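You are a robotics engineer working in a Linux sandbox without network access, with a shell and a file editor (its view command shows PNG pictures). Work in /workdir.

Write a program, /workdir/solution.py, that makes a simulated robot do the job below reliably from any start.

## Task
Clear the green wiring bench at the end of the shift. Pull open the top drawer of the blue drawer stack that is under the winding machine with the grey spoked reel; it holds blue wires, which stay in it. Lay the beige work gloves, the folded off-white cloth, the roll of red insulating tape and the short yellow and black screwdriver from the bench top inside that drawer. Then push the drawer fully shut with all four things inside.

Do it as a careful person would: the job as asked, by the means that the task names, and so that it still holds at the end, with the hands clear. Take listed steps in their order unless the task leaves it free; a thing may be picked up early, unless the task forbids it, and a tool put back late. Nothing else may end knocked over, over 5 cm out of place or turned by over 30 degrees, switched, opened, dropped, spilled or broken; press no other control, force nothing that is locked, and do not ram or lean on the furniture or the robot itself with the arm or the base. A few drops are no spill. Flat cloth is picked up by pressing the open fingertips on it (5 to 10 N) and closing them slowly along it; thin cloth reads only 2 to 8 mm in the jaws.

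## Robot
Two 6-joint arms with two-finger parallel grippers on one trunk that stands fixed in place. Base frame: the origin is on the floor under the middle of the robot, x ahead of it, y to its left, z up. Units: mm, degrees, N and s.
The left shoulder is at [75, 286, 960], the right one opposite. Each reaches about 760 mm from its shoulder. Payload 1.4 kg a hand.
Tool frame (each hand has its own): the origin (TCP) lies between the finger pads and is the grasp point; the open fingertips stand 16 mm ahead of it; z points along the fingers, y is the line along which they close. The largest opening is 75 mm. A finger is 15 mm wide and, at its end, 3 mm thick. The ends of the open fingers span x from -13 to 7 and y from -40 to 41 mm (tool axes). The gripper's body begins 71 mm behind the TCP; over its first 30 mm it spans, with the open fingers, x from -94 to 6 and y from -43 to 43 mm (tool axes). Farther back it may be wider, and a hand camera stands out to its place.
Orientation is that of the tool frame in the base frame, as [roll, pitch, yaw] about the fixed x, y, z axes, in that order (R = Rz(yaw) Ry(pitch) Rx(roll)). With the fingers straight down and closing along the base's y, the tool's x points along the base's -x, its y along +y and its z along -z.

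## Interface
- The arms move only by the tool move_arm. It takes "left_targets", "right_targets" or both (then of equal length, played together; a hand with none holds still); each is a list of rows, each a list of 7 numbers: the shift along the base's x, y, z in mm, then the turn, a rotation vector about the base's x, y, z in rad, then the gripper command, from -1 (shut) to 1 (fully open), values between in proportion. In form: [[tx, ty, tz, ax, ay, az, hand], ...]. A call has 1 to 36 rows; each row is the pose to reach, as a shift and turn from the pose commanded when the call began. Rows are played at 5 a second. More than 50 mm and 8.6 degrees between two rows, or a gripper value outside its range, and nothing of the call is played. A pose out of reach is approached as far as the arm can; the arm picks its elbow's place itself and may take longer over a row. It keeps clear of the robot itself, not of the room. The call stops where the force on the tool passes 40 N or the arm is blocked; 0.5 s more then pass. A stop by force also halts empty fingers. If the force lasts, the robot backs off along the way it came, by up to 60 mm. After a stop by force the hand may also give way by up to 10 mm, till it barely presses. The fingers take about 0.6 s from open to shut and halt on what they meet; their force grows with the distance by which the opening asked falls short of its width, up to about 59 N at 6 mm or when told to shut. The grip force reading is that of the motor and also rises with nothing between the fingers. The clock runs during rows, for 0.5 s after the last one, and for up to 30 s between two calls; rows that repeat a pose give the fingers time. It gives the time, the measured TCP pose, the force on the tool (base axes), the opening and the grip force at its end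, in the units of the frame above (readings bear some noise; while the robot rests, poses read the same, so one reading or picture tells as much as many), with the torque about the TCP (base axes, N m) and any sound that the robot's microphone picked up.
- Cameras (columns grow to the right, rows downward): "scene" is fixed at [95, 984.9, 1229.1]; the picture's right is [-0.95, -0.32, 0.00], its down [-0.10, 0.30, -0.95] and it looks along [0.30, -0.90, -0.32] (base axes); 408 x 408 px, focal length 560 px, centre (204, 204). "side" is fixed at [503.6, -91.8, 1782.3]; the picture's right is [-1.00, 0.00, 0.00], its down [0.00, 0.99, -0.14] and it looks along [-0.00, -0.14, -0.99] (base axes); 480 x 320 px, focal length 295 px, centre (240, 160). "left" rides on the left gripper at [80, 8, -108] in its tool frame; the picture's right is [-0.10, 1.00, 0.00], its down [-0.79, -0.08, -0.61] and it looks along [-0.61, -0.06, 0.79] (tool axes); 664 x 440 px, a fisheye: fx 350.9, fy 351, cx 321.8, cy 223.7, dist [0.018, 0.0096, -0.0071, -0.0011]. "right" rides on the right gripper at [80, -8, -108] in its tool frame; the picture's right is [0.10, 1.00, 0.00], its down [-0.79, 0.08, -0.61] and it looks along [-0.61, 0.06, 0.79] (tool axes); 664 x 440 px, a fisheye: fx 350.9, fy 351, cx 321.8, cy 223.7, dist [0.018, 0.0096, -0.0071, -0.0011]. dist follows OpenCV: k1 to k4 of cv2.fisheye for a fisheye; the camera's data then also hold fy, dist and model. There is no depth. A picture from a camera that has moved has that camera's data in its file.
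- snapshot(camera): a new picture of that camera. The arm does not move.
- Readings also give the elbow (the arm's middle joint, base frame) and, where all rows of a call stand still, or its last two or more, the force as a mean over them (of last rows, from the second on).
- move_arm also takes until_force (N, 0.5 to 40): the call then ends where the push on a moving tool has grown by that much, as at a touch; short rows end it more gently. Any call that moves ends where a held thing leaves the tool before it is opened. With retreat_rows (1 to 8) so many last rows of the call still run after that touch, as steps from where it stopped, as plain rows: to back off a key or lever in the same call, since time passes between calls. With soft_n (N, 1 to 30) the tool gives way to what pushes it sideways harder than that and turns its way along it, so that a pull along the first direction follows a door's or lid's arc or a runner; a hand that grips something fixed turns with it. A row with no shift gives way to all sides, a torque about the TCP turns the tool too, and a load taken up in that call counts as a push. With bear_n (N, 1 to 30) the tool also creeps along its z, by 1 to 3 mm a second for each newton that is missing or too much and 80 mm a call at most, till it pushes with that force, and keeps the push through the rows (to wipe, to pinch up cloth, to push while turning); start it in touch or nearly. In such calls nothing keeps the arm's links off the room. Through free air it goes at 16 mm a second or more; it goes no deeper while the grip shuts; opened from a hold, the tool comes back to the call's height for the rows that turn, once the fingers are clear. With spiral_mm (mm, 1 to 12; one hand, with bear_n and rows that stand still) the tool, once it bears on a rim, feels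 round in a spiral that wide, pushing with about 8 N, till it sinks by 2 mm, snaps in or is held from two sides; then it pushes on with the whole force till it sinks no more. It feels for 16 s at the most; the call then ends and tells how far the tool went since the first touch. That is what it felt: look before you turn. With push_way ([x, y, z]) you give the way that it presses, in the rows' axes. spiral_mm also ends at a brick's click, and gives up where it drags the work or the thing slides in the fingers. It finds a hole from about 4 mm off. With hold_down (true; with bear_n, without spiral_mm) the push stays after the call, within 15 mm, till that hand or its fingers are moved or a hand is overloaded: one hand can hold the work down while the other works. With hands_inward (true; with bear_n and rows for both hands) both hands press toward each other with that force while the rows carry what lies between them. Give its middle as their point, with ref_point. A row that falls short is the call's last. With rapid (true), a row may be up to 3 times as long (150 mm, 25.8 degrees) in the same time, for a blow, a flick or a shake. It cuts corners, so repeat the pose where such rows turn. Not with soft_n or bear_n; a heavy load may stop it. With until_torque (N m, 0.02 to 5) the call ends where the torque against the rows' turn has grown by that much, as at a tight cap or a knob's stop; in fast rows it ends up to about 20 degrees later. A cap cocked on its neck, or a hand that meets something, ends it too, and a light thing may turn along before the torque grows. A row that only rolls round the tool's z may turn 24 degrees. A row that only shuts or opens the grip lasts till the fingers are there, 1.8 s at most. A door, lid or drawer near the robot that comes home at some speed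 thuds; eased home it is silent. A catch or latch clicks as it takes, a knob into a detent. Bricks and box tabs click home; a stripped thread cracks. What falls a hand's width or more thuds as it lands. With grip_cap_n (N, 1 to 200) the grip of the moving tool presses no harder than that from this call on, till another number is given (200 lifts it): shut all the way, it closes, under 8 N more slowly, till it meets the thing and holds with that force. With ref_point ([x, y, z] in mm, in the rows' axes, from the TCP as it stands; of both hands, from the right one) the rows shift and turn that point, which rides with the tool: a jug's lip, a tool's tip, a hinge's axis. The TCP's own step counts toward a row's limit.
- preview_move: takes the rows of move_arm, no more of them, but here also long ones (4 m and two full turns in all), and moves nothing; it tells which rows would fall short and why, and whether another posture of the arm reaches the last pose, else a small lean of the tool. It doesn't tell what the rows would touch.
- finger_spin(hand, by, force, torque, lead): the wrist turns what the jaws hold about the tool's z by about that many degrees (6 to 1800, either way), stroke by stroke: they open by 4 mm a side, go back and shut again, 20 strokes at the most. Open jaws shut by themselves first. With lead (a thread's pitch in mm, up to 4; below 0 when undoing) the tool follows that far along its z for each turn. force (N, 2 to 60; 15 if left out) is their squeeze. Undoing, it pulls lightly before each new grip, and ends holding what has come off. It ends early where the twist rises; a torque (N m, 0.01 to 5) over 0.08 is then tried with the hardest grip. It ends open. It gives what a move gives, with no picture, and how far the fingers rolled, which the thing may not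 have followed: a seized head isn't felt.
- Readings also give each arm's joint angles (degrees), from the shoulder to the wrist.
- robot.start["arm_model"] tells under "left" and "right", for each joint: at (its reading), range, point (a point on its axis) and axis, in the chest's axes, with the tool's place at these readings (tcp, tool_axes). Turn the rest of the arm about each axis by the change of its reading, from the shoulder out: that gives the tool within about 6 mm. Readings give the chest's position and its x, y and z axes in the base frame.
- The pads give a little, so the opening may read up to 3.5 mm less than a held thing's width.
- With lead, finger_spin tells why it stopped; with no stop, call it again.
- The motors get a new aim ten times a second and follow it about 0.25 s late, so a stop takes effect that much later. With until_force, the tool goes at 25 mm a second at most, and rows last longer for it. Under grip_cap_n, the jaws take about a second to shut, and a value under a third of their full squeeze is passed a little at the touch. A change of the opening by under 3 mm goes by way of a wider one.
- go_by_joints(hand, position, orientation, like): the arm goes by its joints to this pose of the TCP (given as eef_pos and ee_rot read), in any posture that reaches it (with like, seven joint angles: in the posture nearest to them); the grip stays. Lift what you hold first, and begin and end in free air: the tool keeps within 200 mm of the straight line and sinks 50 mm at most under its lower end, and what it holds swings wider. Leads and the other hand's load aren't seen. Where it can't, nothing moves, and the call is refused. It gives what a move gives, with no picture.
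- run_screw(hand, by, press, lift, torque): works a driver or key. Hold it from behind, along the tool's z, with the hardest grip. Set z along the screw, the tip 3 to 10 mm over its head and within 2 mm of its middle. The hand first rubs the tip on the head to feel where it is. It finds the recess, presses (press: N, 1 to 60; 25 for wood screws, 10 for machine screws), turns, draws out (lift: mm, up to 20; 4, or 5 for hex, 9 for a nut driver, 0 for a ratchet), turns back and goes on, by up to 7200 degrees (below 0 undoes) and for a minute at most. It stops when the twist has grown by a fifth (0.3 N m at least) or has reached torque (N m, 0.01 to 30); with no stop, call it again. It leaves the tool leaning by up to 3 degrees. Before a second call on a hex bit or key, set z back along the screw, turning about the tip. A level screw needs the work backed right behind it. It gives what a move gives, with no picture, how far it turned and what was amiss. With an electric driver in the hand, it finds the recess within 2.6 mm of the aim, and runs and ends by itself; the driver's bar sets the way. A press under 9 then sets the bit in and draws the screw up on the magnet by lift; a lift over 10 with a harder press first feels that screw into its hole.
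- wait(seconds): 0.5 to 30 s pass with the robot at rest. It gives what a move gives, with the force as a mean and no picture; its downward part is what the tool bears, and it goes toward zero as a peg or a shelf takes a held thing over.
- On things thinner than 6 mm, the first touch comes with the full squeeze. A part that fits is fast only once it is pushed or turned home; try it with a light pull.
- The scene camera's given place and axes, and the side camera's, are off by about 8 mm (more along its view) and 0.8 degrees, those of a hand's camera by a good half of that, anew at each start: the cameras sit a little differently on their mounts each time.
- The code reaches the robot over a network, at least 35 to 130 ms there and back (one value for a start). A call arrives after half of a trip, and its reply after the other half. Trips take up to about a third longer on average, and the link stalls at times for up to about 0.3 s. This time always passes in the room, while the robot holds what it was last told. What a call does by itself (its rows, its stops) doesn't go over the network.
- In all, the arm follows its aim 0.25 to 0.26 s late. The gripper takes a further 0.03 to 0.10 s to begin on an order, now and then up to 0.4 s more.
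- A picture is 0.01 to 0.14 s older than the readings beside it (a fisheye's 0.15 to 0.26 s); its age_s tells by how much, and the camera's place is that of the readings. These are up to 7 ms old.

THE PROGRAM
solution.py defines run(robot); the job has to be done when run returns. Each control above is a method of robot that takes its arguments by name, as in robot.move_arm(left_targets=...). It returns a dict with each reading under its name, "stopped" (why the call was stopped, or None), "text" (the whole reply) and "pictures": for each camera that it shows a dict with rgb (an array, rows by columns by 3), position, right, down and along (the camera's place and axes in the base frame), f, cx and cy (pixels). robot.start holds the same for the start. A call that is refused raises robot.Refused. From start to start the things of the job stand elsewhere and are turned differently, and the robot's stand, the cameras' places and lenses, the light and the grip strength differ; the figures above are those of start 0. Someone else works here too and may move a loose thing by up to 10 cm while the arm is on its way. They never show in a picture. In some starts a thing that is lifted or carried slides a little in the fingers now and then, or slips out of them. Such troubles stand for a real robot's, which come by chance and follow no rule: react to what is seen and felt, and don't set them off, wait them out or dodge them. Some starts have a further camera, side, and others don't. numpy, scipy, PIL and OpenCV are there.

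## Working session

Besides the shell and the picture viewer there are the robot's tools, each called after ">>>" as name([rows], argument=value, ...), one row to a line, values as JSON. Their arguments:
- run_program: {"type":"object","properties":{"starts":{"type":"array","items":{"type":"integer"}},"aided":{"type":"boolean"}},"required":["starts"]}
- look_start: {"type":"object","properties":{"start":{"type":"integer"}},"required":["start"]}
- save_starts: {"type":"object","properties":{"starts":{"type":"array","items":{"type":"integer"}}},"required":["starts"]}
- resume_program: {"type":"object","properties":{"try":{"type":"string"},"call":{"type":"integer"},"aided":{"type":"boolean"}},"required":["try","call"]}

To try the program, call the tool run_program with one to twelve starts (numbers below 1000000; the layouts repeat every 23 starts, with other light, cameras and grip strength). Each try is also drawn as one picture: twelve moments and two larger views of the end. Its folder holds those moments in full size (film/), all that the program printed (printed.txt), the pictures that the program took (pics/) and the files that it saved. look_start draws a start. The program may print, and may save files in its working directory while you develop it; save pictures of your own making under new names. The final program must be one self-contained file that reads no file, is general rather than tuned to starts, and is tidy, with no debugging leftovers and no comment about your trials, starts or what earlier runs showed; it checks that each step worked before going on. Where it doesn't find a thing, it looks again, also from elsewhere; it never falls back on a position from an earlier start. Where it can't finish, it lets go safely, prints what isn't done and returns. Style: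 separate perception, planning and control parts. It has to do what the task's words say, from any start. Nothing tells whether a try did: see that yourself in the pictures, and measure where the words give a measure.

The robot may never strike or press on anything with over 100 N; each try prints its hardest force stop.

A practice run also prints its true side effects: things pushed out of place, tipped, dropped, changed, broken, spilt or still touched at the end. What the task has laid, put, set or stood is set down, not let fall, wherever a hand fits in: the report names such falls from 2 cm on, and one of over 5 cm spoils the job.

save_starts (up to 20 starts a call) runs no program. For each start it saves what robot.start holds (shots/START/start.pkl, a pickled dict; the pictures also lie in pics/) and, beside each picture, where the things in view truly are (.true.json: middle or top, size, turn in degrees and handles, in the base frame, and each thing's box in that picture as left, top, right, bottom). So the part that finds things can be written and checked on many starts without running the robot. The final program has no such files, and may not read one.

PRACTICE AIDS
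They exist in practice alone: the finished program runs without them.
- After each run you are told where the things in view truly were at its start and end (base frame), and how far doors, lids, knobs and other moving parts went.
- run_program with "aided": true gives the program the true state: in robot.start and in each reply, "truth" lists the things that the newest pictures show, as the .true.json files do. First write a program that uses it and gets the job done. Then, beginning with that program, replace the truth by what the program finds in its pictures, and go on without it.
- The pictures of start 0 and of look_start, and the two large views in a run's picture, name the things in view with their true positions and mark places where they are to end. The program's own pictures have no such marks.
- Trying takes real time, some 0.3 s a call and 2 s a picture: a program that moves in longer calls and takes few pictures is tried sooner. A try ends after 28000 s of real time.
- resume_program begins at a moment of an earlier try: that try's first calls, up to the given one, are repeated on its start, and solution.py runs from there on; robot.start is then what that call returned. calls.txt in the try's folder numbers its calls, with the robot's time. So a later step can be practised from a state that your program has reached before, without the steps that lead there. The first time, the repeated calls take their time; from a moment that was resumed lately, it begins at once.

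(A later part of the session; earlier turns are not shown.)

```bash
cd /workdir && cat t28.py; cat fake.py; cat lg.sh; cat sub.py; cat t29.py
```

```text
import pickle,numpy as np
from scipy import optimize
np.set_printoptions(precision=2,suppress=True,linewidth=200)
D=pickle.load(open('/tmp/errs.pkl','rb'))
A=np.array([np.linalg.solve(d['J'],d['e']) for s in D for d in s]); print('mean dq',np.degrees(A.mean(0)),'sd',np.degrees(A.std(0))); print(np.corrcoef(A.T))
E=np.array([d['e'] for s in D for d in s]); print('rms e',np.degrees(np.sqrt((E[:,:3]**2).mean(0))),np.sqrt((E[:,3:]**2).mean(0)))
def kern(s,p):
    sj,sv,ell,n=np.exp(p[:6]),np.exp(p[6:12]),np.exp(p[12]),np.exp(p[13:15]); c=p[15:17]
    Q=np.array([d['q'] for d in s]); J=np.array([d['J'] for d in s])
    L=np.diag(sj); L[1:3,3]=c*sj[3]
    d2=(Q[:,None]-Q[None])**2
    S=(L@L.T)[None,None]+np.exp(-d2.sum(-1)/2/ell**2)[...,None,None]*np.diag(sv**2)
    K=np.einsum('iab,ijbc,jdc->iajd',J,S,J).reshape(6*len(s),-1)
    return K+np.diag(np.tile(np.repeat(n**2,3),len(s)))
def nll(p):
    t=0
    for s in D:
        K=kern(s,p); e=np.concatenate([d['e'] for d in s]); t+=.5*e@np.linalg.solve(K,e)+.5*np.linalg.slogdet(K)[1]
    return t
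p0=np.r_[np.log([.02]*6),np.log([.01]*6),0,np.log([.01,2]),0,0]
r=optimize.minimize(nll,p0,method='L-BFGS-B',options=dict(maxiter=60)); p=r.x
print(r.fun,'const',np.degrees(np.exp(p[:6])),'vary',np.degrees(np.exp(p[6:12])),'ell',np.exp(p[12]),'noise',np.degrees(np.exp(p[13])),np.exp(p[14]),'c',p[15:17])
res=[];lev=[]
for s in D:
    K=kern(s,p); e=np.concatenate([d['e'] for d in s])
    for i in range(1,len(s)):
        a=slice(0,6*i); b=slice(6*i,6*i+6); r_=e[b]-K[b,a]@np.linalg.solve(K[a,a],e[a]); res.append(r_)
        if abs(s[i]['P'][1][2,2])<.3: lev.append(np.r_[e[b],r_])
res=np.array(res); print('pred rms',np.degrees(np.sqrt((res[:,:3]**2).mean(0))),np.sqrt((res[:,3:]**2).mean(0)),'max',np.abs(res[:,3:]).max(0))
lev=np.array(lev); print('level: raw',np.degrees(lev[:,:3].std(0)),lev[:,3:6].std(0),'pred',np.degrees(lev[:,6:9].std(0)),lev[:,9:].std(0),len(lev))
"""kinematic stand-in for the robot and the cameras, to try the planning offline"""
import sys,pickle,copy,types,os
os.system('sh mk.sh src/x_dev.py; cp solution.py /tmp/fake_sol.py') if len(sys.argv)<4 else 0
exec(open('/tmp/fake_sol.py').read())
from tab import truth
class Fake:
    class Refused(Exception): pass
    def __init__(s,n):
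        s.start=pickle.load(open(f'shots/{n}/start.pkl','rb')); s.start['truth']=list(truth(n).values())
        s.r={k:v for k,v in s.start.items() if k.startswith(('left_','right_','clock'))}; s.r['stopped']=None
    def move_arm(s,**k):
        side='left' if 'left_targets' in k else 'right'; rows=np.array(k[side+'_targets'])
        assert len(rows)<=36 and np.linalg.norm(np.diff(np.vstack([np.zeros(7),rows])[:,:3],axis=0),axis=1).max()<=50
        Rs=Rotation.from_rotvec(np.vstack([np.zeros(7),rows])[:,3:6]); assert (Rs[1:]*Rs[:-1].inv()).magnitude().max()<0.15
        P=read_tool(s.r,side); row=rows[-1].copy()
        s.r=dict(s.r); s.r[side+'_eef_pos']=P.p+row[:3]; s.r[side+'_ee_rot']=Rotation.from_matrix(turn(row[3:6])@P.R).as_euler('xyz',degrees=True)
        s.r[side+'_opening']=max((row[6]+1)*37.5,W[0]); s.r['clock']+=len(rows)*.2+.5
        return s.r
W=[0]; PL={}; MOD=eval(sys.argv[2]) if len(sys.argv)>2 else {}
Eyes.__init__=lambda s,r:None
def fb(s):
    B=s.robot.base; PL.clear()
    for n in THINGS: PL[n]=tplace(T(s.robot.truth.values(),n),B,n)+MOD.get(n,0)
    return B,s.robot.start
Worker.find_base=fb
Worker.look=lambda s,h,*a:None
def sight(s,p,names):
    for n in names: s.things[n]=Thing(level_pose([*PL[n][:2],TOP],PL[n][2]),SHAPES[n][0])
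    return list(names)
Worker.sight=sight
still_there=lambda *a:True
find_in_drawer=lambda p,n,d:(-142,142,d-212,d-106,FLOOR,611)
def press(s,way,free,most,*a,**k):
    d=35 if way[2]<-.9 else free+25
    if way[2]<-.9 and s.held: d=most-30
    s.shift(d*way); s.shift(5*way); return 5.0
Hand.press=press
_g=Hand.grip
def grip(s,n,*a,**k): W[0]=np.mean(GRIPS[n]); _g(s,n,*a,**k); W[0]=W[0]
Hand.grip=grip
_l=Hand.let_go
def lg(s,w): W[0]=0; _l(s,w)
Hand.let_go=lg
_sb=Job.search_bench
def sb(s,n,*a,**k):
    if n in s.things: PL[n][:2]=s.things[n].middle[:2]; print('   now at',PL[n])
    return _sb(s,n,*a,**k)
Job.search_bench=sb
if __name__=='__main__':
    import io
    for n in eval(sys.argv[1]):
        f=io.StringIO(); t0=time.time(); W[0]=0
        with contextlib.redirect_stdout(f):
            try: spy=Spy(Fake(n)); _run(spy); print('clock %.0f'%spy.last['clock'])
            except Exception as e: print('   ERR',repr(e),traceback.format_exc().splitlines()[-6:-1])
        open(f'/tmp/fake{n}.txt','w').write(f.getvalue())
        L=[l.strip() for l in f.getvalue().splitlines() if not l.startswith(('  #','==','--','base','    grip','   laid'))]
        print(n,'%.0fs'%(time.time()-t0),' | '.join(l.split(' [')[0].replace('plan_','')+(' ['+l.split(' [')[1] if l.startswith(('plan_set','plan_spr','now')) else '') for l in L),flush=True)
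# lg.sh RUN [from,to] [all]
d=runs/$1; f=$d/log.txt; [ -f $f ] || f=$d/printed.txt
if [ -n "$3" ]; then cat -n $f; else cat -n $f | grep -v "^ *[0-9]*.  #"; fi | awk -v r="${2:-1,99999}" 'BEGIN{split(r,a,",")} $1>=a[1]&&$1<=a[2]' | sed 's/\t/ /; s/  */ /g; s/\. / /g; s/\.\]/]/g; s/\[ /[/g' | cut -c1-${4:-170}
def sub(f,a,b,n=0):
    f='/workdir/src/'+f+'.py'; s=open(f).read(); assert a in s,(f,a); open(f,'w').write(s.replace(a,b) if not n else s.replace(a,b,n))
def cut(f,a,b,new):
    f='/workdir/src/'+f+'.py'; s=open(f).read(); i=s.index(a); j=s.index(b,i+1) if b else len(s); open(f,'w').write(s[:i]+new+s[j:])
exec(open('t26.py').read().split("if __name__")[0])
for run,i in (('015_start77',2),('015_start77',3),('014_start54',2),('014_start49',2),('015_start72',2),('014_start48',2)):
    d=[d for d in data(run) if d['i']==i][0]; L=open(f'runs/{run}/log.txt').read(); m=re.search(r'base \[(.*?)\] (\S+)',L)
    base=level_pose(np.array(m[1].split(),float),np.radians(float(m[2])))
    b=d['arm'].balls(d['q'],36); g=np.array([box_distance(base.into(b[:,:3]),box)-b[:,3] for box in TRUNK]); k=np.argsort(g.min(0))[:3]
    print(run,np.degrees(d['q']).round(),[(int(j),int(g[:,j].argmin()),round(g[:,j].min()),base.into(b[j,:3]).round().tolist()) for j in k])
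```

```bash
cd /workdir && cat src/b2_bench.py src/b3_things.py
```

```text
# =============================================================================
# Perception: the gripper and the bench
# =============================================================================

def finger_line(side, opening):
    """The outline of a finger in the tool frame, clockwise as the hand's camera sees it."""
    return (FINGER * [1, side, 1] + [0, side * opening / 2, 0])[::side]


def gripper_bodies(opening):
    half = opening / 2 + 27
    return [finger_line(-1, opening), finger_line(1, opening), box_corners((-94, 8, -half, half, -101, -58))]


def find_mount(camera, data, tool, opening):
    """The pose of a hand's camera in the tool frame, from where it shows the fingers."""
    given = tool.inverse() @ given_pose(data)
    picture = Picture(camera, data["rgb"], given, given.p, MOUNT_SPREAD)
    align([picture], lambda eye: [Border(finger_line(side, opening), "dark") for side in (-1, 1)])
    return picture.pose


def bench_solids(drawn):
    reels = [(x - radius, x + radius, back, front, z - radius, z + radius) for x, z, radius, back, front in REELS]
    return FURNITURE[:2] + MACHINES + reels + [moved_box(box, drawn * OUT) for box in DRAWER]


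def bench_bodies(drawn):
    """Convex parts of the bench: points, a material, whether that is their own (1)
    or the one round them (-1), and whether they belong to the top drawer."""
    bar = rings(np.outer([-1, 1], BAR[0] * ALONG), BAR[1], ALONG)
    bodies = [(box_corners(MAT), "green", 1, False), (box_corners(BOARD), "wood", 1, False),
              (box_corners(MACHINES[0]), "green", -1, False), (box_corners(MACHINES[1]), "green", -1, False),
              (rings([FLANGE[:3]], FLANGE[3], OUT), "wood", 1, False), (box_corners(STACK), "blue", 1, False),
              (box_corners(DRAWER[0]) + drawn * OUT, "blue", 1, True),
              (box_corners(LABELS[0]) + drawn * OUT, "blue", -1, True), (bar + [0, drawn, HANDLE], "blue", -1, True)]
    for drop in np.arange(3) * HANDLES[1]:
        bodies += [(box_corners(LABELS[1]) - drop * UP, "blue", -1, False),
                   (bar + (HANDLES[0] - drop) * UP, "blue", -1, False)]
    return bodies


def borders_of(bodies):
    """The model of some convex bodies that align() takes."""
    return lambda eye: [Border(silhouette(points, eye), *rest) for points, *rest in bodies]


def guess_bench(pictures):
    """The bench's pose in the pictures' frame to a few centimetres, by trying all against patches of colour."""
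    def patch(xs, ys, zs, material, sign):
        return np.array(list(itertools.product(xs, ys, zs)), float), material, sign

    along = np.arange(-800, 250, 100)
    patches = [patch(along, [-50, -110], [800], "green", 1), patch(along, [10, 50], [800], "green", -1),
               patch([-300, -200, -100, 0, 100, 190, -620, -720], [-225], [820], "green", -1),
               patch([-400, -470, -540], [-190, -420], [800], "green", 1),
               patch([-190, -120, 120, 190], [-38], [700, 600, 500], "blue", 1),
               patch([-270, -350, -450], [-38], [700, 600, 500], "blue", -1),
               patch([-290, -228, -166], [-252], [940, 1000, 1060], "wood", 1)]
    weights = [1.0 if picture.camera.bend is None else 0.5 for picture in pictures]
    maps = [{name: cv2.GaussianBlur(np.nan_to_num(picture.maps[name]), (0, 0), 2 / weight ** 2)
             for name in ("green", "blue", "wood")} for picture, weight in zip(pictures, weights)]

    def scores(places):
        total = np.zeros(len(places))
        cos, sin = np.cos(places[:, 2:]), np.sin(places[:, 2:])
        for points, material, sign in patches:
            x, y, z = points.T
            world = np.stack([places[:, :1] + cos * x - sin * y, places[:, 1:2] + sin * x + cos * y, z + 0 * cos], -1)
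            for picture, colours, weight in zip(pictures, maps, weights):
                total += sign * weight * np.nansum(sample(colours[material], picture.project(world)), 1)
        return total

    places = np.stack(grid(np.arange(100, 900, 50), np.arange(-700, 701, 50), degrees(-20, 200, 7.5)), -1)
    in_front = np.sin(places[:, 2]) * places[:, 0] - np.cos(places[:, 2]) * places[:, 1]
    places = places[(in_front > 200) & (np.hypot(places[:, 0], places[:, 1]) < 950)]
    around = np.stack(grid(*[(-1, 0, 1)] * 3), -1) * [50, 50, 0.13]
    for keep, scale in ((40, 0.5), (10, 0.25), (4, 0.12), (1, 0.0)):
        places = places[np.argsort(-scores(places))[:keep]]
        places = np.unique((places[:, None] + scale * around).reshape(-1, 3), axis=0)
    return level_pose([*places[0, :2], 0], places[0, 2])


# =============================================================================
# Perception: the loose things
# =============================================================================

GRID = 4.0                              # mm between the points of a view from above
WORK_AREA = (-760, 250, -560, EDGE)
GOOD_MATCH = 0.71
LEAST_DENSITY = {"gloves": 0.1, "cloth": 0.25, "tape": 0.15, "screwdriver": 0.008}
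TELLTALES = {"gloves": ("beige", 3000), "cloth": ("cream", 2500), "tape": ("red", 500),     # colour, square mm
             "screwdriver": ("yellow", 90), "wires": ("violet", 1500)}


@dataclass
class Shape:
    """How a thing looks that lies on level ground, with its origin on the ground under its middle.

    Each part is a material, whether it is there (1) or not (-1), and points with their normals.
    The first part's material is the one that gives the thing away.
    """
    corners: np.ndarray
    height: float
    symmetry: float         # the least turn that leaves it alike
    parts: list


@dataclass
class Thing:
    """A loose thing on the bench, as it was seen."""
    pose: Pose
    shape: Shape

    @property
    def middle(self):
        return self.pose.p

    @property
    def axis(self):
        return self.pose.R[:, 0]

    @property
    def place(self):
        return np.r_[self.middle[:2], bearing(self.axis)]

    @property
    def outline(self):
        return self.pose.out(self.shape.corners)

    @property
    def box(self):
        return *box_round(self.outline)[:4], TOP, TOP + self.shape.height

    def follow(self, earlier, pose):
        """A pose that was meant for an earlier sight of the thing, moved along with it."""
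        spin = wrap(bearing(self.axis) - bearing(earlier.axis), min(self.shape.symmetry, np.pi) or 1e-9)
        return level_pose(self.middle, spin) @ pose.shifted(-earlier.middle)


def polygon(*corners):
    """A closed level line through some corners, anticlockwise."""
    return np.array([(x, y, 0) for x, y in corners + corners[:1]], float)


def rim(line, step):
    """Points along a closed level line, and its outward normals."""
    points = trace(line, 0.0, step)
    return points, np.cross(unit(trace(line, 0.1, step) - points), UP)


def slab(line, height, step):
    """Points and normals on the top and the sides of an upright prism."""
    low, high = line.min(0), line.max(0)
    spots = np.stack(grid(*(np.linspace(a + 3, b - 3, int((b - a) / step) + 1) for a, b in zip(low[:2], high[:2]))), -1)
    spots = spots[[cv2.pointPolygonTest(line[:, :2].astype(np.float32), tuple(spot), False) > 0 for spot in spots]]
    points, normals = rim(line, step)
    return (np.vstack([np.c_[spots, np.full(len(spots), height)], points - 2 * normals + height / 2 * UP]),
            np.vstack([np.tile(UP, (len(spots), 1)), normals + 0.2 * UP]))


def surroundings(line, height, step, gap):
    """Points just outside an upright prism: on the ground if seen from their side, else level with its top."""
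    points, normals = rim(line, step)
    points = points + gap * normals
    return np.vstack([points, points + height * UP]), np.vstack([normals, -normals]) + 0.3 * UP


def turned_part(*profile):
    """Points and normals on a body of revolution that lies along x; the profile gives x, radius and slope."""
    x, radius, slope = (np.repeat(column, 9)[:, None] for column in np.array(profile, float).T)
    radial = np.tile(heading(degrees(-30, 210, 30))[:, [2, 0, 1]], (len(profile), 1))
    return x * ALONG + radius * radial + 16.5 * UP, unit(radial - slope * ALONG)


def tape_shape():
    circle = heading(degrees(0, 360, 20))
    up = np.tile(UP, (len(circle), 1))
    red = (np.vstack([22 * circle + 19 * UP, 29 * circle + 19 * UP, 31 * circle + 3 * UP, 31 * circle + 11 * UP]),
           np.vstack([up, up, circle, circle]))
    return Shape(31 * circle[:-1], 19, 0, [("red", 1, *red), ("red", -1, *surroundings(31 * circle, 19, 10, 3))])


def screwdriver_shape():
    """Its origin is under the middle of the handle."""
    line = polygon((-25, -17), (27, -17), (70, -3), (70, 3), (27, 17), (-25, 17))
    butt = turned_part((-24, 6, 4), (-21, 12, 1.2), (-17, 16, 0.5))
    collar = turned_part((20, 13, 0), (24, 13, 0), (27, 9, -5))
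    grip = turned_part((-11, 17, 0), (-3, 17, 0), (5, 16.5, -0.1), (13, 14.5, -0.3))
    shaft = np.arange(34, 68, 3)[:, None] * ALONG + 15 * UP
    return Shape(line[:-1], 33, 2 * np.pi, [("yellow", 1, *np.hstack([butt, collar])), ("grey", 1, *grip),
                                            ("grey", 1, shaft, np.tile(UP, (len(shaft), 1))),
                                            ("ground", 1, *surroundings(line, 25, 8, 5))])


def gloves_shape():
    """The fingers point along x; the upper glove's thumb is on the side of y."""
    hand = polygon((-54, -63), (95, -63), (119, 8), (108, 50), (58, 52), (52, 70), (30, 72), (-10, 54), (-48, 54))
    cuff = polygon((-133, -70), (-56, -63), (-50, 54), (-127, 68))
    line = np.vstack([cuff[:1], hand[1:-1], cuff[3:]])
    return Shape(line[:-1], 26, 2 * np.pi, [("beige", 1, *slab(hand, 19, 14)), ("white", 1, *slab(cuff, 15, 20)),
                                            ("beige", -1, *surroundings(hand, 19, 12, 5))])


def cloth_shape(length, width):
    line = polygon((-1, -1), (1, -1), (1, 1), (-1, 1)) * [length / 2, width / 2, 0]
    return Shape(line[:-1], 14, np.pi / 2 if length == width else np.pi,
                 [("white", 1, *slab(line, 6, 12)), ("pale", -1, *surroundings(line, 8, 12, 5))])


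SHAPES = {"gloves": [gloves_shape()], "tape": [tape_shape()], "screwdriver": [screwdriver_shape()],
          "cloth": [cloth_shape(*size) for size in ((130, 130), (130, 80), (90, 90), (190, 130), (255, 130))]}


def top_view(picture, material, area, height, solids):
    """A grid of points on a level area, and where the picture shows a material on them."""
    points = level_grid(area, height, GRID)
    shown = picture.look_up(material, points) > 0.5
    shown &= unit(picture.pose.p - points)[..., 2] > 0.3
    shown[shown] = ~hidden(points[shown], picture.pose.p, solids)
    return points, shown


def likeness(picture, shape, places, solids=()):
    """For each place (x, y, turn) and each part of a shape that lies there on the bench:
    how much of it the picture shows, and how much of it looks right."""
    axes = turn(places[:, 2:] * UP)
    origins = np.c_[places[:, :2], np.full(len(places), TOP)][:, None]
    shown, right = [], []
    for material, sign, points, normals in shape.parts:
        points = points @ np.swapaxes(axes, 1, 2) + origins
        weights = ((unit(picture.pose.p - origins) @ axes)[:, 0] @ normals.T).clip(1e-6)
        values = picture.look_up(material, points)
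        weights *= (np.isfinite(values) & ~hidden(points, picture.pose.p, solids)) / weights.sum(1, keepdims=True)
        shown.append(weights.sum(1))
        right.append(np.nansum(weights * (values if sign > 0 else 1 - values), 1))
    return np.array(shown).T, np.array(right).T


def settle_shape(picture, shape, places):
    """The place near one of some places where a shape fits the picture best and lies on the bench."""
    size = np.linalg.norm(shape.corners, axis=1).max()
    around = np.stack(grid(*[(-1, 0, 1)] * 3), -1) * [0.15 * size, 0.15 * size, 0.3 * (shape.symmetry > 0)]
    for keep, scale in ((8, 0.5), (5, 0.3), (3, 0.2), (1, 0.12), (1, 0.07), (1, 0.04), (1, 0)):
        shown, right = likeness(picture, shape, places)
        front = places[:, 1] + np.max(turn(places[:, 2:] * UP)[:, 1] @ shape.corners.T, 1)
        places = places[np.argsort(np.sum(0.5 * shown - right, 1) + ramp(front - EDGE, 50, 90))[:keep]]
        places = np.unique((places[:, None] + scale * around).reshape(-1, 3), axis=0)
    return places[0]


def fit_thing(picture, shape, places, solids):
    """A thing of a shape near one of some places, how much it looks like one, and how much of it shows."""
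    place = settle_shape(picture, shape, places)
    shown, right = (values[0] for values in likeness(picture, shape, place[None], solids))
    matches = (right + 0.03) / (shown + 0.06)
    return (Thing(level_pose([*place[:2], TOP], place[2]), shape), (place[1] < EDGE) * (matches.mean() + matches[0]) / 2,
            min(shown[0], shown.mean(), shown.min() + 0.45))


def find_thing(picture, name, solids):
    """A thing that the picture shows well, anywhere on the bench, or None. Its usual shape is tried first."""
    for shape, least_shown in zip(SHAPES[name], itertools.chain([0.8], itertools.repeat(0.96))):
        points, mask = top_view(picture, shape.parts[0][0], WORK_AREA, TOP + shape.height / 2, solids)
        size = np.linalg.norm(shape.corners, axis=1).max()
        density = ndimage.gaussian_filter(mask.astype(float), size / 3 / GRID)
        peaks = (density == ndimage.maximum_filter(density, int(size / GRID))) & (density > LEAST_DENSITY[name])
        offsets, turns = np.linspace(-0.6, 0.6, 9) * size, np.arange(0, shape.symmetry + 0.01, 0.3)
        fits = [fit_thing(picture, shape, np.stack(grid(x + offsets, y + offsets, some), -1), solids)
                for x, y, _ in points[peaks][np.argsort(-density[peaks])][:3]
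                for some in np.array_split(turns, len(turns) // 7 + 1)]
        thing, match, shown = max(fits, key=lambda fit: fit[1], default=(None, 0, 0))
        if match > GOOD_MATCH:
            return thing if shown > least_shown else None
    return None


def track_thing(picture, thing, solids):
    """A thing where the picture shows it, at least in part, close to where it was seen before; or None."""
    turns = (-0.25, 0, 0.25) if thing.shape.symmetry else [0]
    places = np.stack(grid(np.arange(-18, 19, 6), np.arange(-18, 19, 6), turns), -1) + thing.place
    seen, match, shown = fit_thing(picture, thing.shape, places, solids)
    return seen if match > GOOD_MATCH and shown > 0.42 else None


def still_there(picture, thing, solids):
    """Whether a picture from any side agrees that a thing has not been moved along the bench."""
    offsets = np.arange(-110, 111, 10)
    places = thing.place + np.outer(offsets, ALONG)
    shown, right = likeness(picture, thing.shape, places, solids)
    scores = np.sum(right - 0.5 * shown, 1)
    return scores[np.abs(offsets) <= 20].max() > scores.max() - 0.05


def open_floor(drawn, margin=0.0):
    """The part of the drawer's floor that is not under the bench, as a tall box."""
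    return INSIDE[0] + margin, INSIDE[1] - margin, EDGE + margin, INSIDE[3] + drawn - margin, 0, 2 * TOP


def find_in_drawer(picture, name, drawn):
    """A box round what has the colour of a thing in the drawer, or None if there is too little of it."""
    material, least_area = TELLTALES[name]
    area = np.add(open_floor(drawn, 12)[:4], (0, 0, -50, 0))
    points, mask = top_view(picture, material, area, FLOOR + 12, bench_solids(drawn))
    if mask.sum() * GRID ** 2 < least_area:
        return None
    return box_round(np.percentile(points[mask], (3, 97), axis=0), 8)
```

```bash
cd /workdir && sh lg.sh 015_start77 1,45 all 330; python t29.py
```

```text
 1 base [-238.6 483.1 0 ] -44.8 [-239.7 481.5 0 ]
 2 -- open_drawer #0
 3 plan_drawer 4.1 s62 [45 388 737] [-38 69 134 15 -16 98]
 4 #1 9s r n14 d=[-246.1 -23.8 4.6] p=[-516.8 32.8 993.5] F=[0.9 -2.7 1.8] o=75.1 g=0 
 5 #2 15s l n25 d=[-142.5 -440 -257.4] p=[52.5 41.9 735.7] F=[0.3 5.2 3.2] o=75.1 g=0 
 6 #3 16s l n2 d=[0 0 0] p=[51.8 41.3 736.9] F=[-0.3 2.3 2.2] o=56.0 g=0 
 7 look 0 #4 l at [62 44 724] fits [485 140] d [3.3 2 1.4] [10 2.9 -12.7] sum [3.3 2 1.4] [10 2.9 -12.7] drawn 0.0 0.0
 8 #5 17s l n2 d=[-12.6 -2.3 7.5] p=[38.5 37.8 742.9] F=[0 -1.1 1.7] o=56.0 g=0 
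 9 #6 18s l n1 d=[0.7 1.2 1.5] p=[38.8 37.9 743.1] F=[0.4 -1.8 0.3] o=56.0 g=0 
 10 look 1 #7 l at [49 40 729] fits [417 141] d [0.3 -0.1 -0.2] [0.2 -0.6 -1 ] sum [3.5 1.9 1.2] [10.2 2.3 -13.7] drawn 0.0 0.0
 11 #8 21s l n7 d=[-14 -40.2 -30.4] p=[24.5 -1 718.1] F=[0.2 8 3.5] o=56.0 g=0 
 12 #9 22s l n1 d=[0.3 -1.2 -5.4] p=[24.8 -1.8 711.5] F=[0 9.5 5.4] o=56.0 g=0 
 13 #10 25s l n5 d=[0 0 0] p=[24.6 -3.3 712.8] F=[0.2 3.7 2.7] o=11.9 g=31 
 14 grip handle 11.9
 15 #11 31s l n28 d=[0 380 0] p=[25.2 358.3 706.3] F=[-1.9 -5.9 -10.1] o=11.9 g=31 
 16 ! #12 32s l n2 d=[-0.4 19.4 6.4] p=[25 368.2 706.4] F=[-1 -4.8 -8.7] o=11.6 g=31 left hand out of reach, approached as far as the arm can:row 1 (row 1: the arm would meet the robot's body; short by 
 17 #13 33s l n3 d=[0 0 0] p=[24.4 379.4 706.2] F=[-0.5 -2.6 -5.3] o=35.7 g=0 
 18 ! #14 34s l n4 d=[15 11.6 54.8] p=[24.5 379.7 708.1] F=[-1 -2.4 -2.6] o=35.7 g=0 left hand out of reach, approached as far as the arm can:row 1 (row 1: the arm would meet the robot's body; short by 
 19 look 2 #15 l at [35 382 706] fits [81 100] d [-0.1 -1.6 -0.1] [0.5 0.5 12.1] sum [3.5 0.3 1.1] [10.8 2.8 -1.6] drawn 368.4 371.9
 20 -- search_drawer wires #15
 21 ! #16 36s l n12 d=[-116 -97.3 216.3] p=[24.5 379.7 708.2] F=[-0.1 -2.5 -4 ] o=35.7 g=0 left hand out of reach, approached as far as the arm can:row 1 (row 1: the arm would meet the robot's body; short by 
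 22 #17 37s l n2 d=[0 0 0] p=[24.4 384.5 707.3] F=[-0.7 -1.3 -3 ] o=74.8 g=0 
 23 look 3 #18 l at [24 386 706] fits [49 83] d [3.7 0.6 0.8] [-0.2 1.2 -1.5] sum [3.7 0.6 0.8] [-0.2 1.2 -1.5] drawn 367.3 371.9
 24 in drawer wires 0 None
 25 ! #19 41s l n36 d=[158.3 -100.3 172.1] p=[28.3 386.3 708.8] F=[0.1 0.4 -2.1] o=74.8 g=0 left hand out of reach, approached as far as the arm can:row 3 (row 3: the arm would meet the robot's body; short by 
 26 row 1 steps farther than a row can; nothing moved
 27 ! #20 42s l n6 d=[13.1 10.9 47 ] p=[28.3 386.3 708.8] F=[-0.3 0.7 -2.9] o=74.8 g=0 left hand out of reach, approached as far as the arm can:row 1 (row 1: the arm would meet the robot's body; short by 
 28 -- open_drawer #20
 29 -- search_drawer wires #20
 30 ! #21 44s l n14 d=[-119.8 -104.5 215.6] p=[28.3 386.2 708.9] F=[0.7 0 -2.9] o=74.8 g=0 left hand out of reach, approached as far as the arm can:row 1 (row 1: the arm would meet the robot's body; short by 
 31 look 4 #22 l at [37 387 708] fits [44 107] d [3.6 0.7 2.1] [8.6 0.8 -1.1] sum [3.6 0.7 2.1] [8.6 0.8 -1.1] drawn 367.0 371.9
 32 in drawer wires 0 None
 33 ! #23 47s l n36 d=[163.6 -105.4 166.3] p=[28.4 386 709 ] F=[-0.3 0.7 -1.8] o=74.8 g=0 left hand out of reach, approached as far as the arm can:row 1 (row 1: the arm would meet the robot's body; short by 
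 34 row 1 steps farther than a row can; nothing moved
 35 ! #24 48s l n6 d=[13.1 10.9 47 ] p=[28.4 386 709 ] F=[-0.2 -0.4 -2.5] o=74.8 g=0 left hand out of reach, approached as far as the arm can:row 1 (row 1: the arm would meet the robot's body; short by 
 36 -- open_drawer #24
 37 -- search_drawer wires #24
 38 ! #25 50s l n14 d=[-119.9 -104.3 215.4] p=[28.5 385.9 709 ] F=[0.4 -0.1 -2.1] o=74.8 g=0 left hand out of reach, approached as far as the arm can:row 1 (row 1: the arm would meet the robot's body; short by 
 39 look 5 #26 l at [27 386 708] fits [47 93] d [3.6 0.8 2 ] [-1.6 0.3 -0.8] sum [3.6 0.8 2 ] [-1.6 0.3 -0.8] drawn 366.4 371.9
 40 in drawer wires 0 None
 41 ! #27 53s l n36 d=[163.4 -105.3 166.2] p=[28.5 385.8 709.1] F=[-0.1 -0.5 -2.1] o=74.8 g=0 left hand out of reach, approached as far as the arm can:row 1 (row 1: the arm would meet the robot's body; short by 
 42 row 1 steps farther than a row can; nothing moved
 43 ! #28 54s l n6 d=[13.1 11 47 ] p=[28.5 385.8 709 ] F=[0.1 -0.1 -2.7] o=74.8 g=0 left hand out of reach, approached as far as the arm can:row 1 (row 1: the arm would meet the robot's body; short by 
 44 -- open_drawer #28
 45 -- search_drawer wires #28
015_start77 [-43.  61. 136.   0. -15.  94.] [(10, 0, 1, [177.0, 113.0, 798.0]), (23, 0, 15, [187.0, 114.0, 780.0]), (11, 0, 22, [198.0, 91.0, 806.0])]
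015_start77 [-43.  61. 136.   2. -15.  94.] [(10, 0, -1, [175.0, 115.0, 798.0]), (23, 0, 12, [185.0, 116.0, 780.0]), (11, 0, 20, [196.0, 93.0, 805.0])]
014_start54 [-21.  53. 131.   1. -21. -63.] [(20, 0, 4, [188.0, 113.0, 834.0]), (21, 0, 44, [218.0, 136.0, 827.0]), (18, 0, 67, [242.0, 178.0, 773.0])]
014_start49 [  0.  54. 134.   6. -26. -43.] [(20, 0, 4, [188.0, 197.0, 840.0]), (21, 0, 43, [217.0, 221.0, 832.0]), (18, 0, 65, [240.0, 261.0, 776.0])]
015_start72 [ -0.  54. 134.   6. -26. -43.] [(20, 0, 5, [189.0, 196.0, 840.0]), (21, 0, 43, [217.0, 221.0, 832.0]), (18, 0, 65, [240.0, 261.0, 776.0])]
014_start48 [-49.  68. 140.  13.   8.  42.] [(10, 0, 1, [177.0, 111.0, 805.0]), (13, 0, 1, [177.0, 149.0, 806.0]), (16, 0, 2, [178.0, 187.0, 807.0])]
```

```bash
cd /workdir && cat t27.py | head -30; time python t28.py; grep -h "^  look" runs/015_start*/log.txt | tail -0; for r in runs/015_start*; do grep "^  look" $r/log.txt | tail -1 | sed 's/.*fits/fits/'; done
```

```text
exec(open('t26.py').read().split("if __name__")[0])
import os
D=[]
for run in sorted(os.listdir('runs')):
    if run[:3] in ('013','014','015') and os.path.exists(f'runs/{run}/rec.pkl'):
        dd=data(run)
        for side in SIDES:
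            s=[d for d in dd if d['side']==side and d['fresh'] and d['fits']>130 and not d['held']]
            for d in s: d['run']=run; f=d['arm'].frames(d['q']); d['f']=f; del d['arm']
            if len(s)>3: D.append(s)
pickle.dump([[{**d,'P':(d['P'].p,d['P'].R)} for d in s] for s in D],open('/tmp/errs.pkl','wb')); print(len(D),sum(map(len,D)))
mean dq [-0.32  0.43  0.56  0.15  0.47 -0.56] sd [1.31 2.24 3.75 3.67 1.78 2.36]
[[ 1.   -0.16 -0.09  0.11 -0.71  0.27]
 [-0.16  1.    0.94 -0.86  0.14  0.04]
 [-0.09  0.94  1.   -0.92  0.09  0.07]
 [ 0.11 -0.86 -0.92  1.   -0.06 -0.09]
 [-0.71  0.14  0.09 -0.06  1.   -0.01]
 [ 0.27  0.04  0.07 -0.09 -0.01  1.  ]]
rms e [2.43 2.36 1.71] [5.25 5.64 6.42]
-2758.25089903121 const [0.69 0.02 0.01 2.7  1.47 2.16] vary [0.23 0.14 0.42 0.58 0.71 0.04] ell 2.3756654760154823 noise 0.48586239389584923 4.025136242435246 c [-0.54 -0.76]
pred rms [0.8  0.58 0.41] [4.59 4.67 4.07] max [16.27 31.4  30.74]
level: raw [1.97 1.66 1.51] [ 3.76  5.22 10.93] pred [0.63 0.52 0.42] [3.69 2.72 2.31] 26
fits [377 221] d [-1.   0.2  1.2] [-3.2 -0.  -5.4] sum [ 0.  -2.5  0.8] [-2.6  2.  -1.8] drawn 0.8 0.0
fits [345 179] d [ 3.5 -1.5 -0.6] [  2.8   9.4 -15. ] sum [ 3.7  2.6 -1. ] [ -3.4  -0.4 -15.3] drawn 0.6 1.4
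fits [410 175] d [ 1.7 -0.6 -0.9] [ 3.9 11.2 -8. ] sum [-0.1 -1.2 -2.1] [-2.9  7.7 -0. ] drawn 0.1 0.3
fits [387 211] d [-0.7  0.5  1. ] [-0.7  3.1 -4. ] sum [-0.3 -2.1  1.1] [-4.   1.5 -0.4] drawn 0.7 0.0
fits [312 176] d [ 3.3 -2.9 -0.1] [ 14.8  11.  -20. ] sum [6.4 2.4 1.5] [  1.8   3.5 -24.4] drawn 0.6 1.1
fits [394 212] d [-0.6 -0.6  2.1] [ 1.3  4.4 -6.6] sum [ 2.7 -2.7  2.3] [-0.9  0.2 -9.2] drawn -0.2 0.3
fits [378 184] d [ 1.9 -1.5  0.5] [  7.4   8.1 -15.2] sum [ 3.  -0.7 -0.9] [ -7.7  -5.2 -14. ] drawn 0.4 0.7
fits [468 200] d [1.2 0.5 1.5] [ 4.8  3.1 -9.1] sum [ 1.4 -2.3  0.3] [ 9.2  0.  -3.6] drawn -0.8 0.0
fits [422 165] d [ 0.7  1.9 -1.2] [ 1.4 -7.1 -5.7] sum [-0.5  2.   1. ] [-0.2  1.6  1.1] drawn -0.6 -0.0
fits [479 210] d [ 0.   0.2 -0.3] [-1.4 -1.3 -0.8] sum [0.2 0.3 0.3] [ 0.5  6.1 -0.8] drawn 0.8 0.2
fits [460 163] d [-0.6  0.5  1.6] [  6.3  -1.3 -13.2] sum [ 3.5 -0.9  1.7] [  0.4  -4.3 -13.9] drawn -0.3 0.0
fits [47 90] d [3.6 0.8 1.9] [-1.2 -0.2 -0.9] sum [3.6 0.8 1.9] [-1.2 -0.2 -0.9] drawn 366.1 371.9
real	0m41.972s
user	1m22.026s
sys	0m0.873s
```

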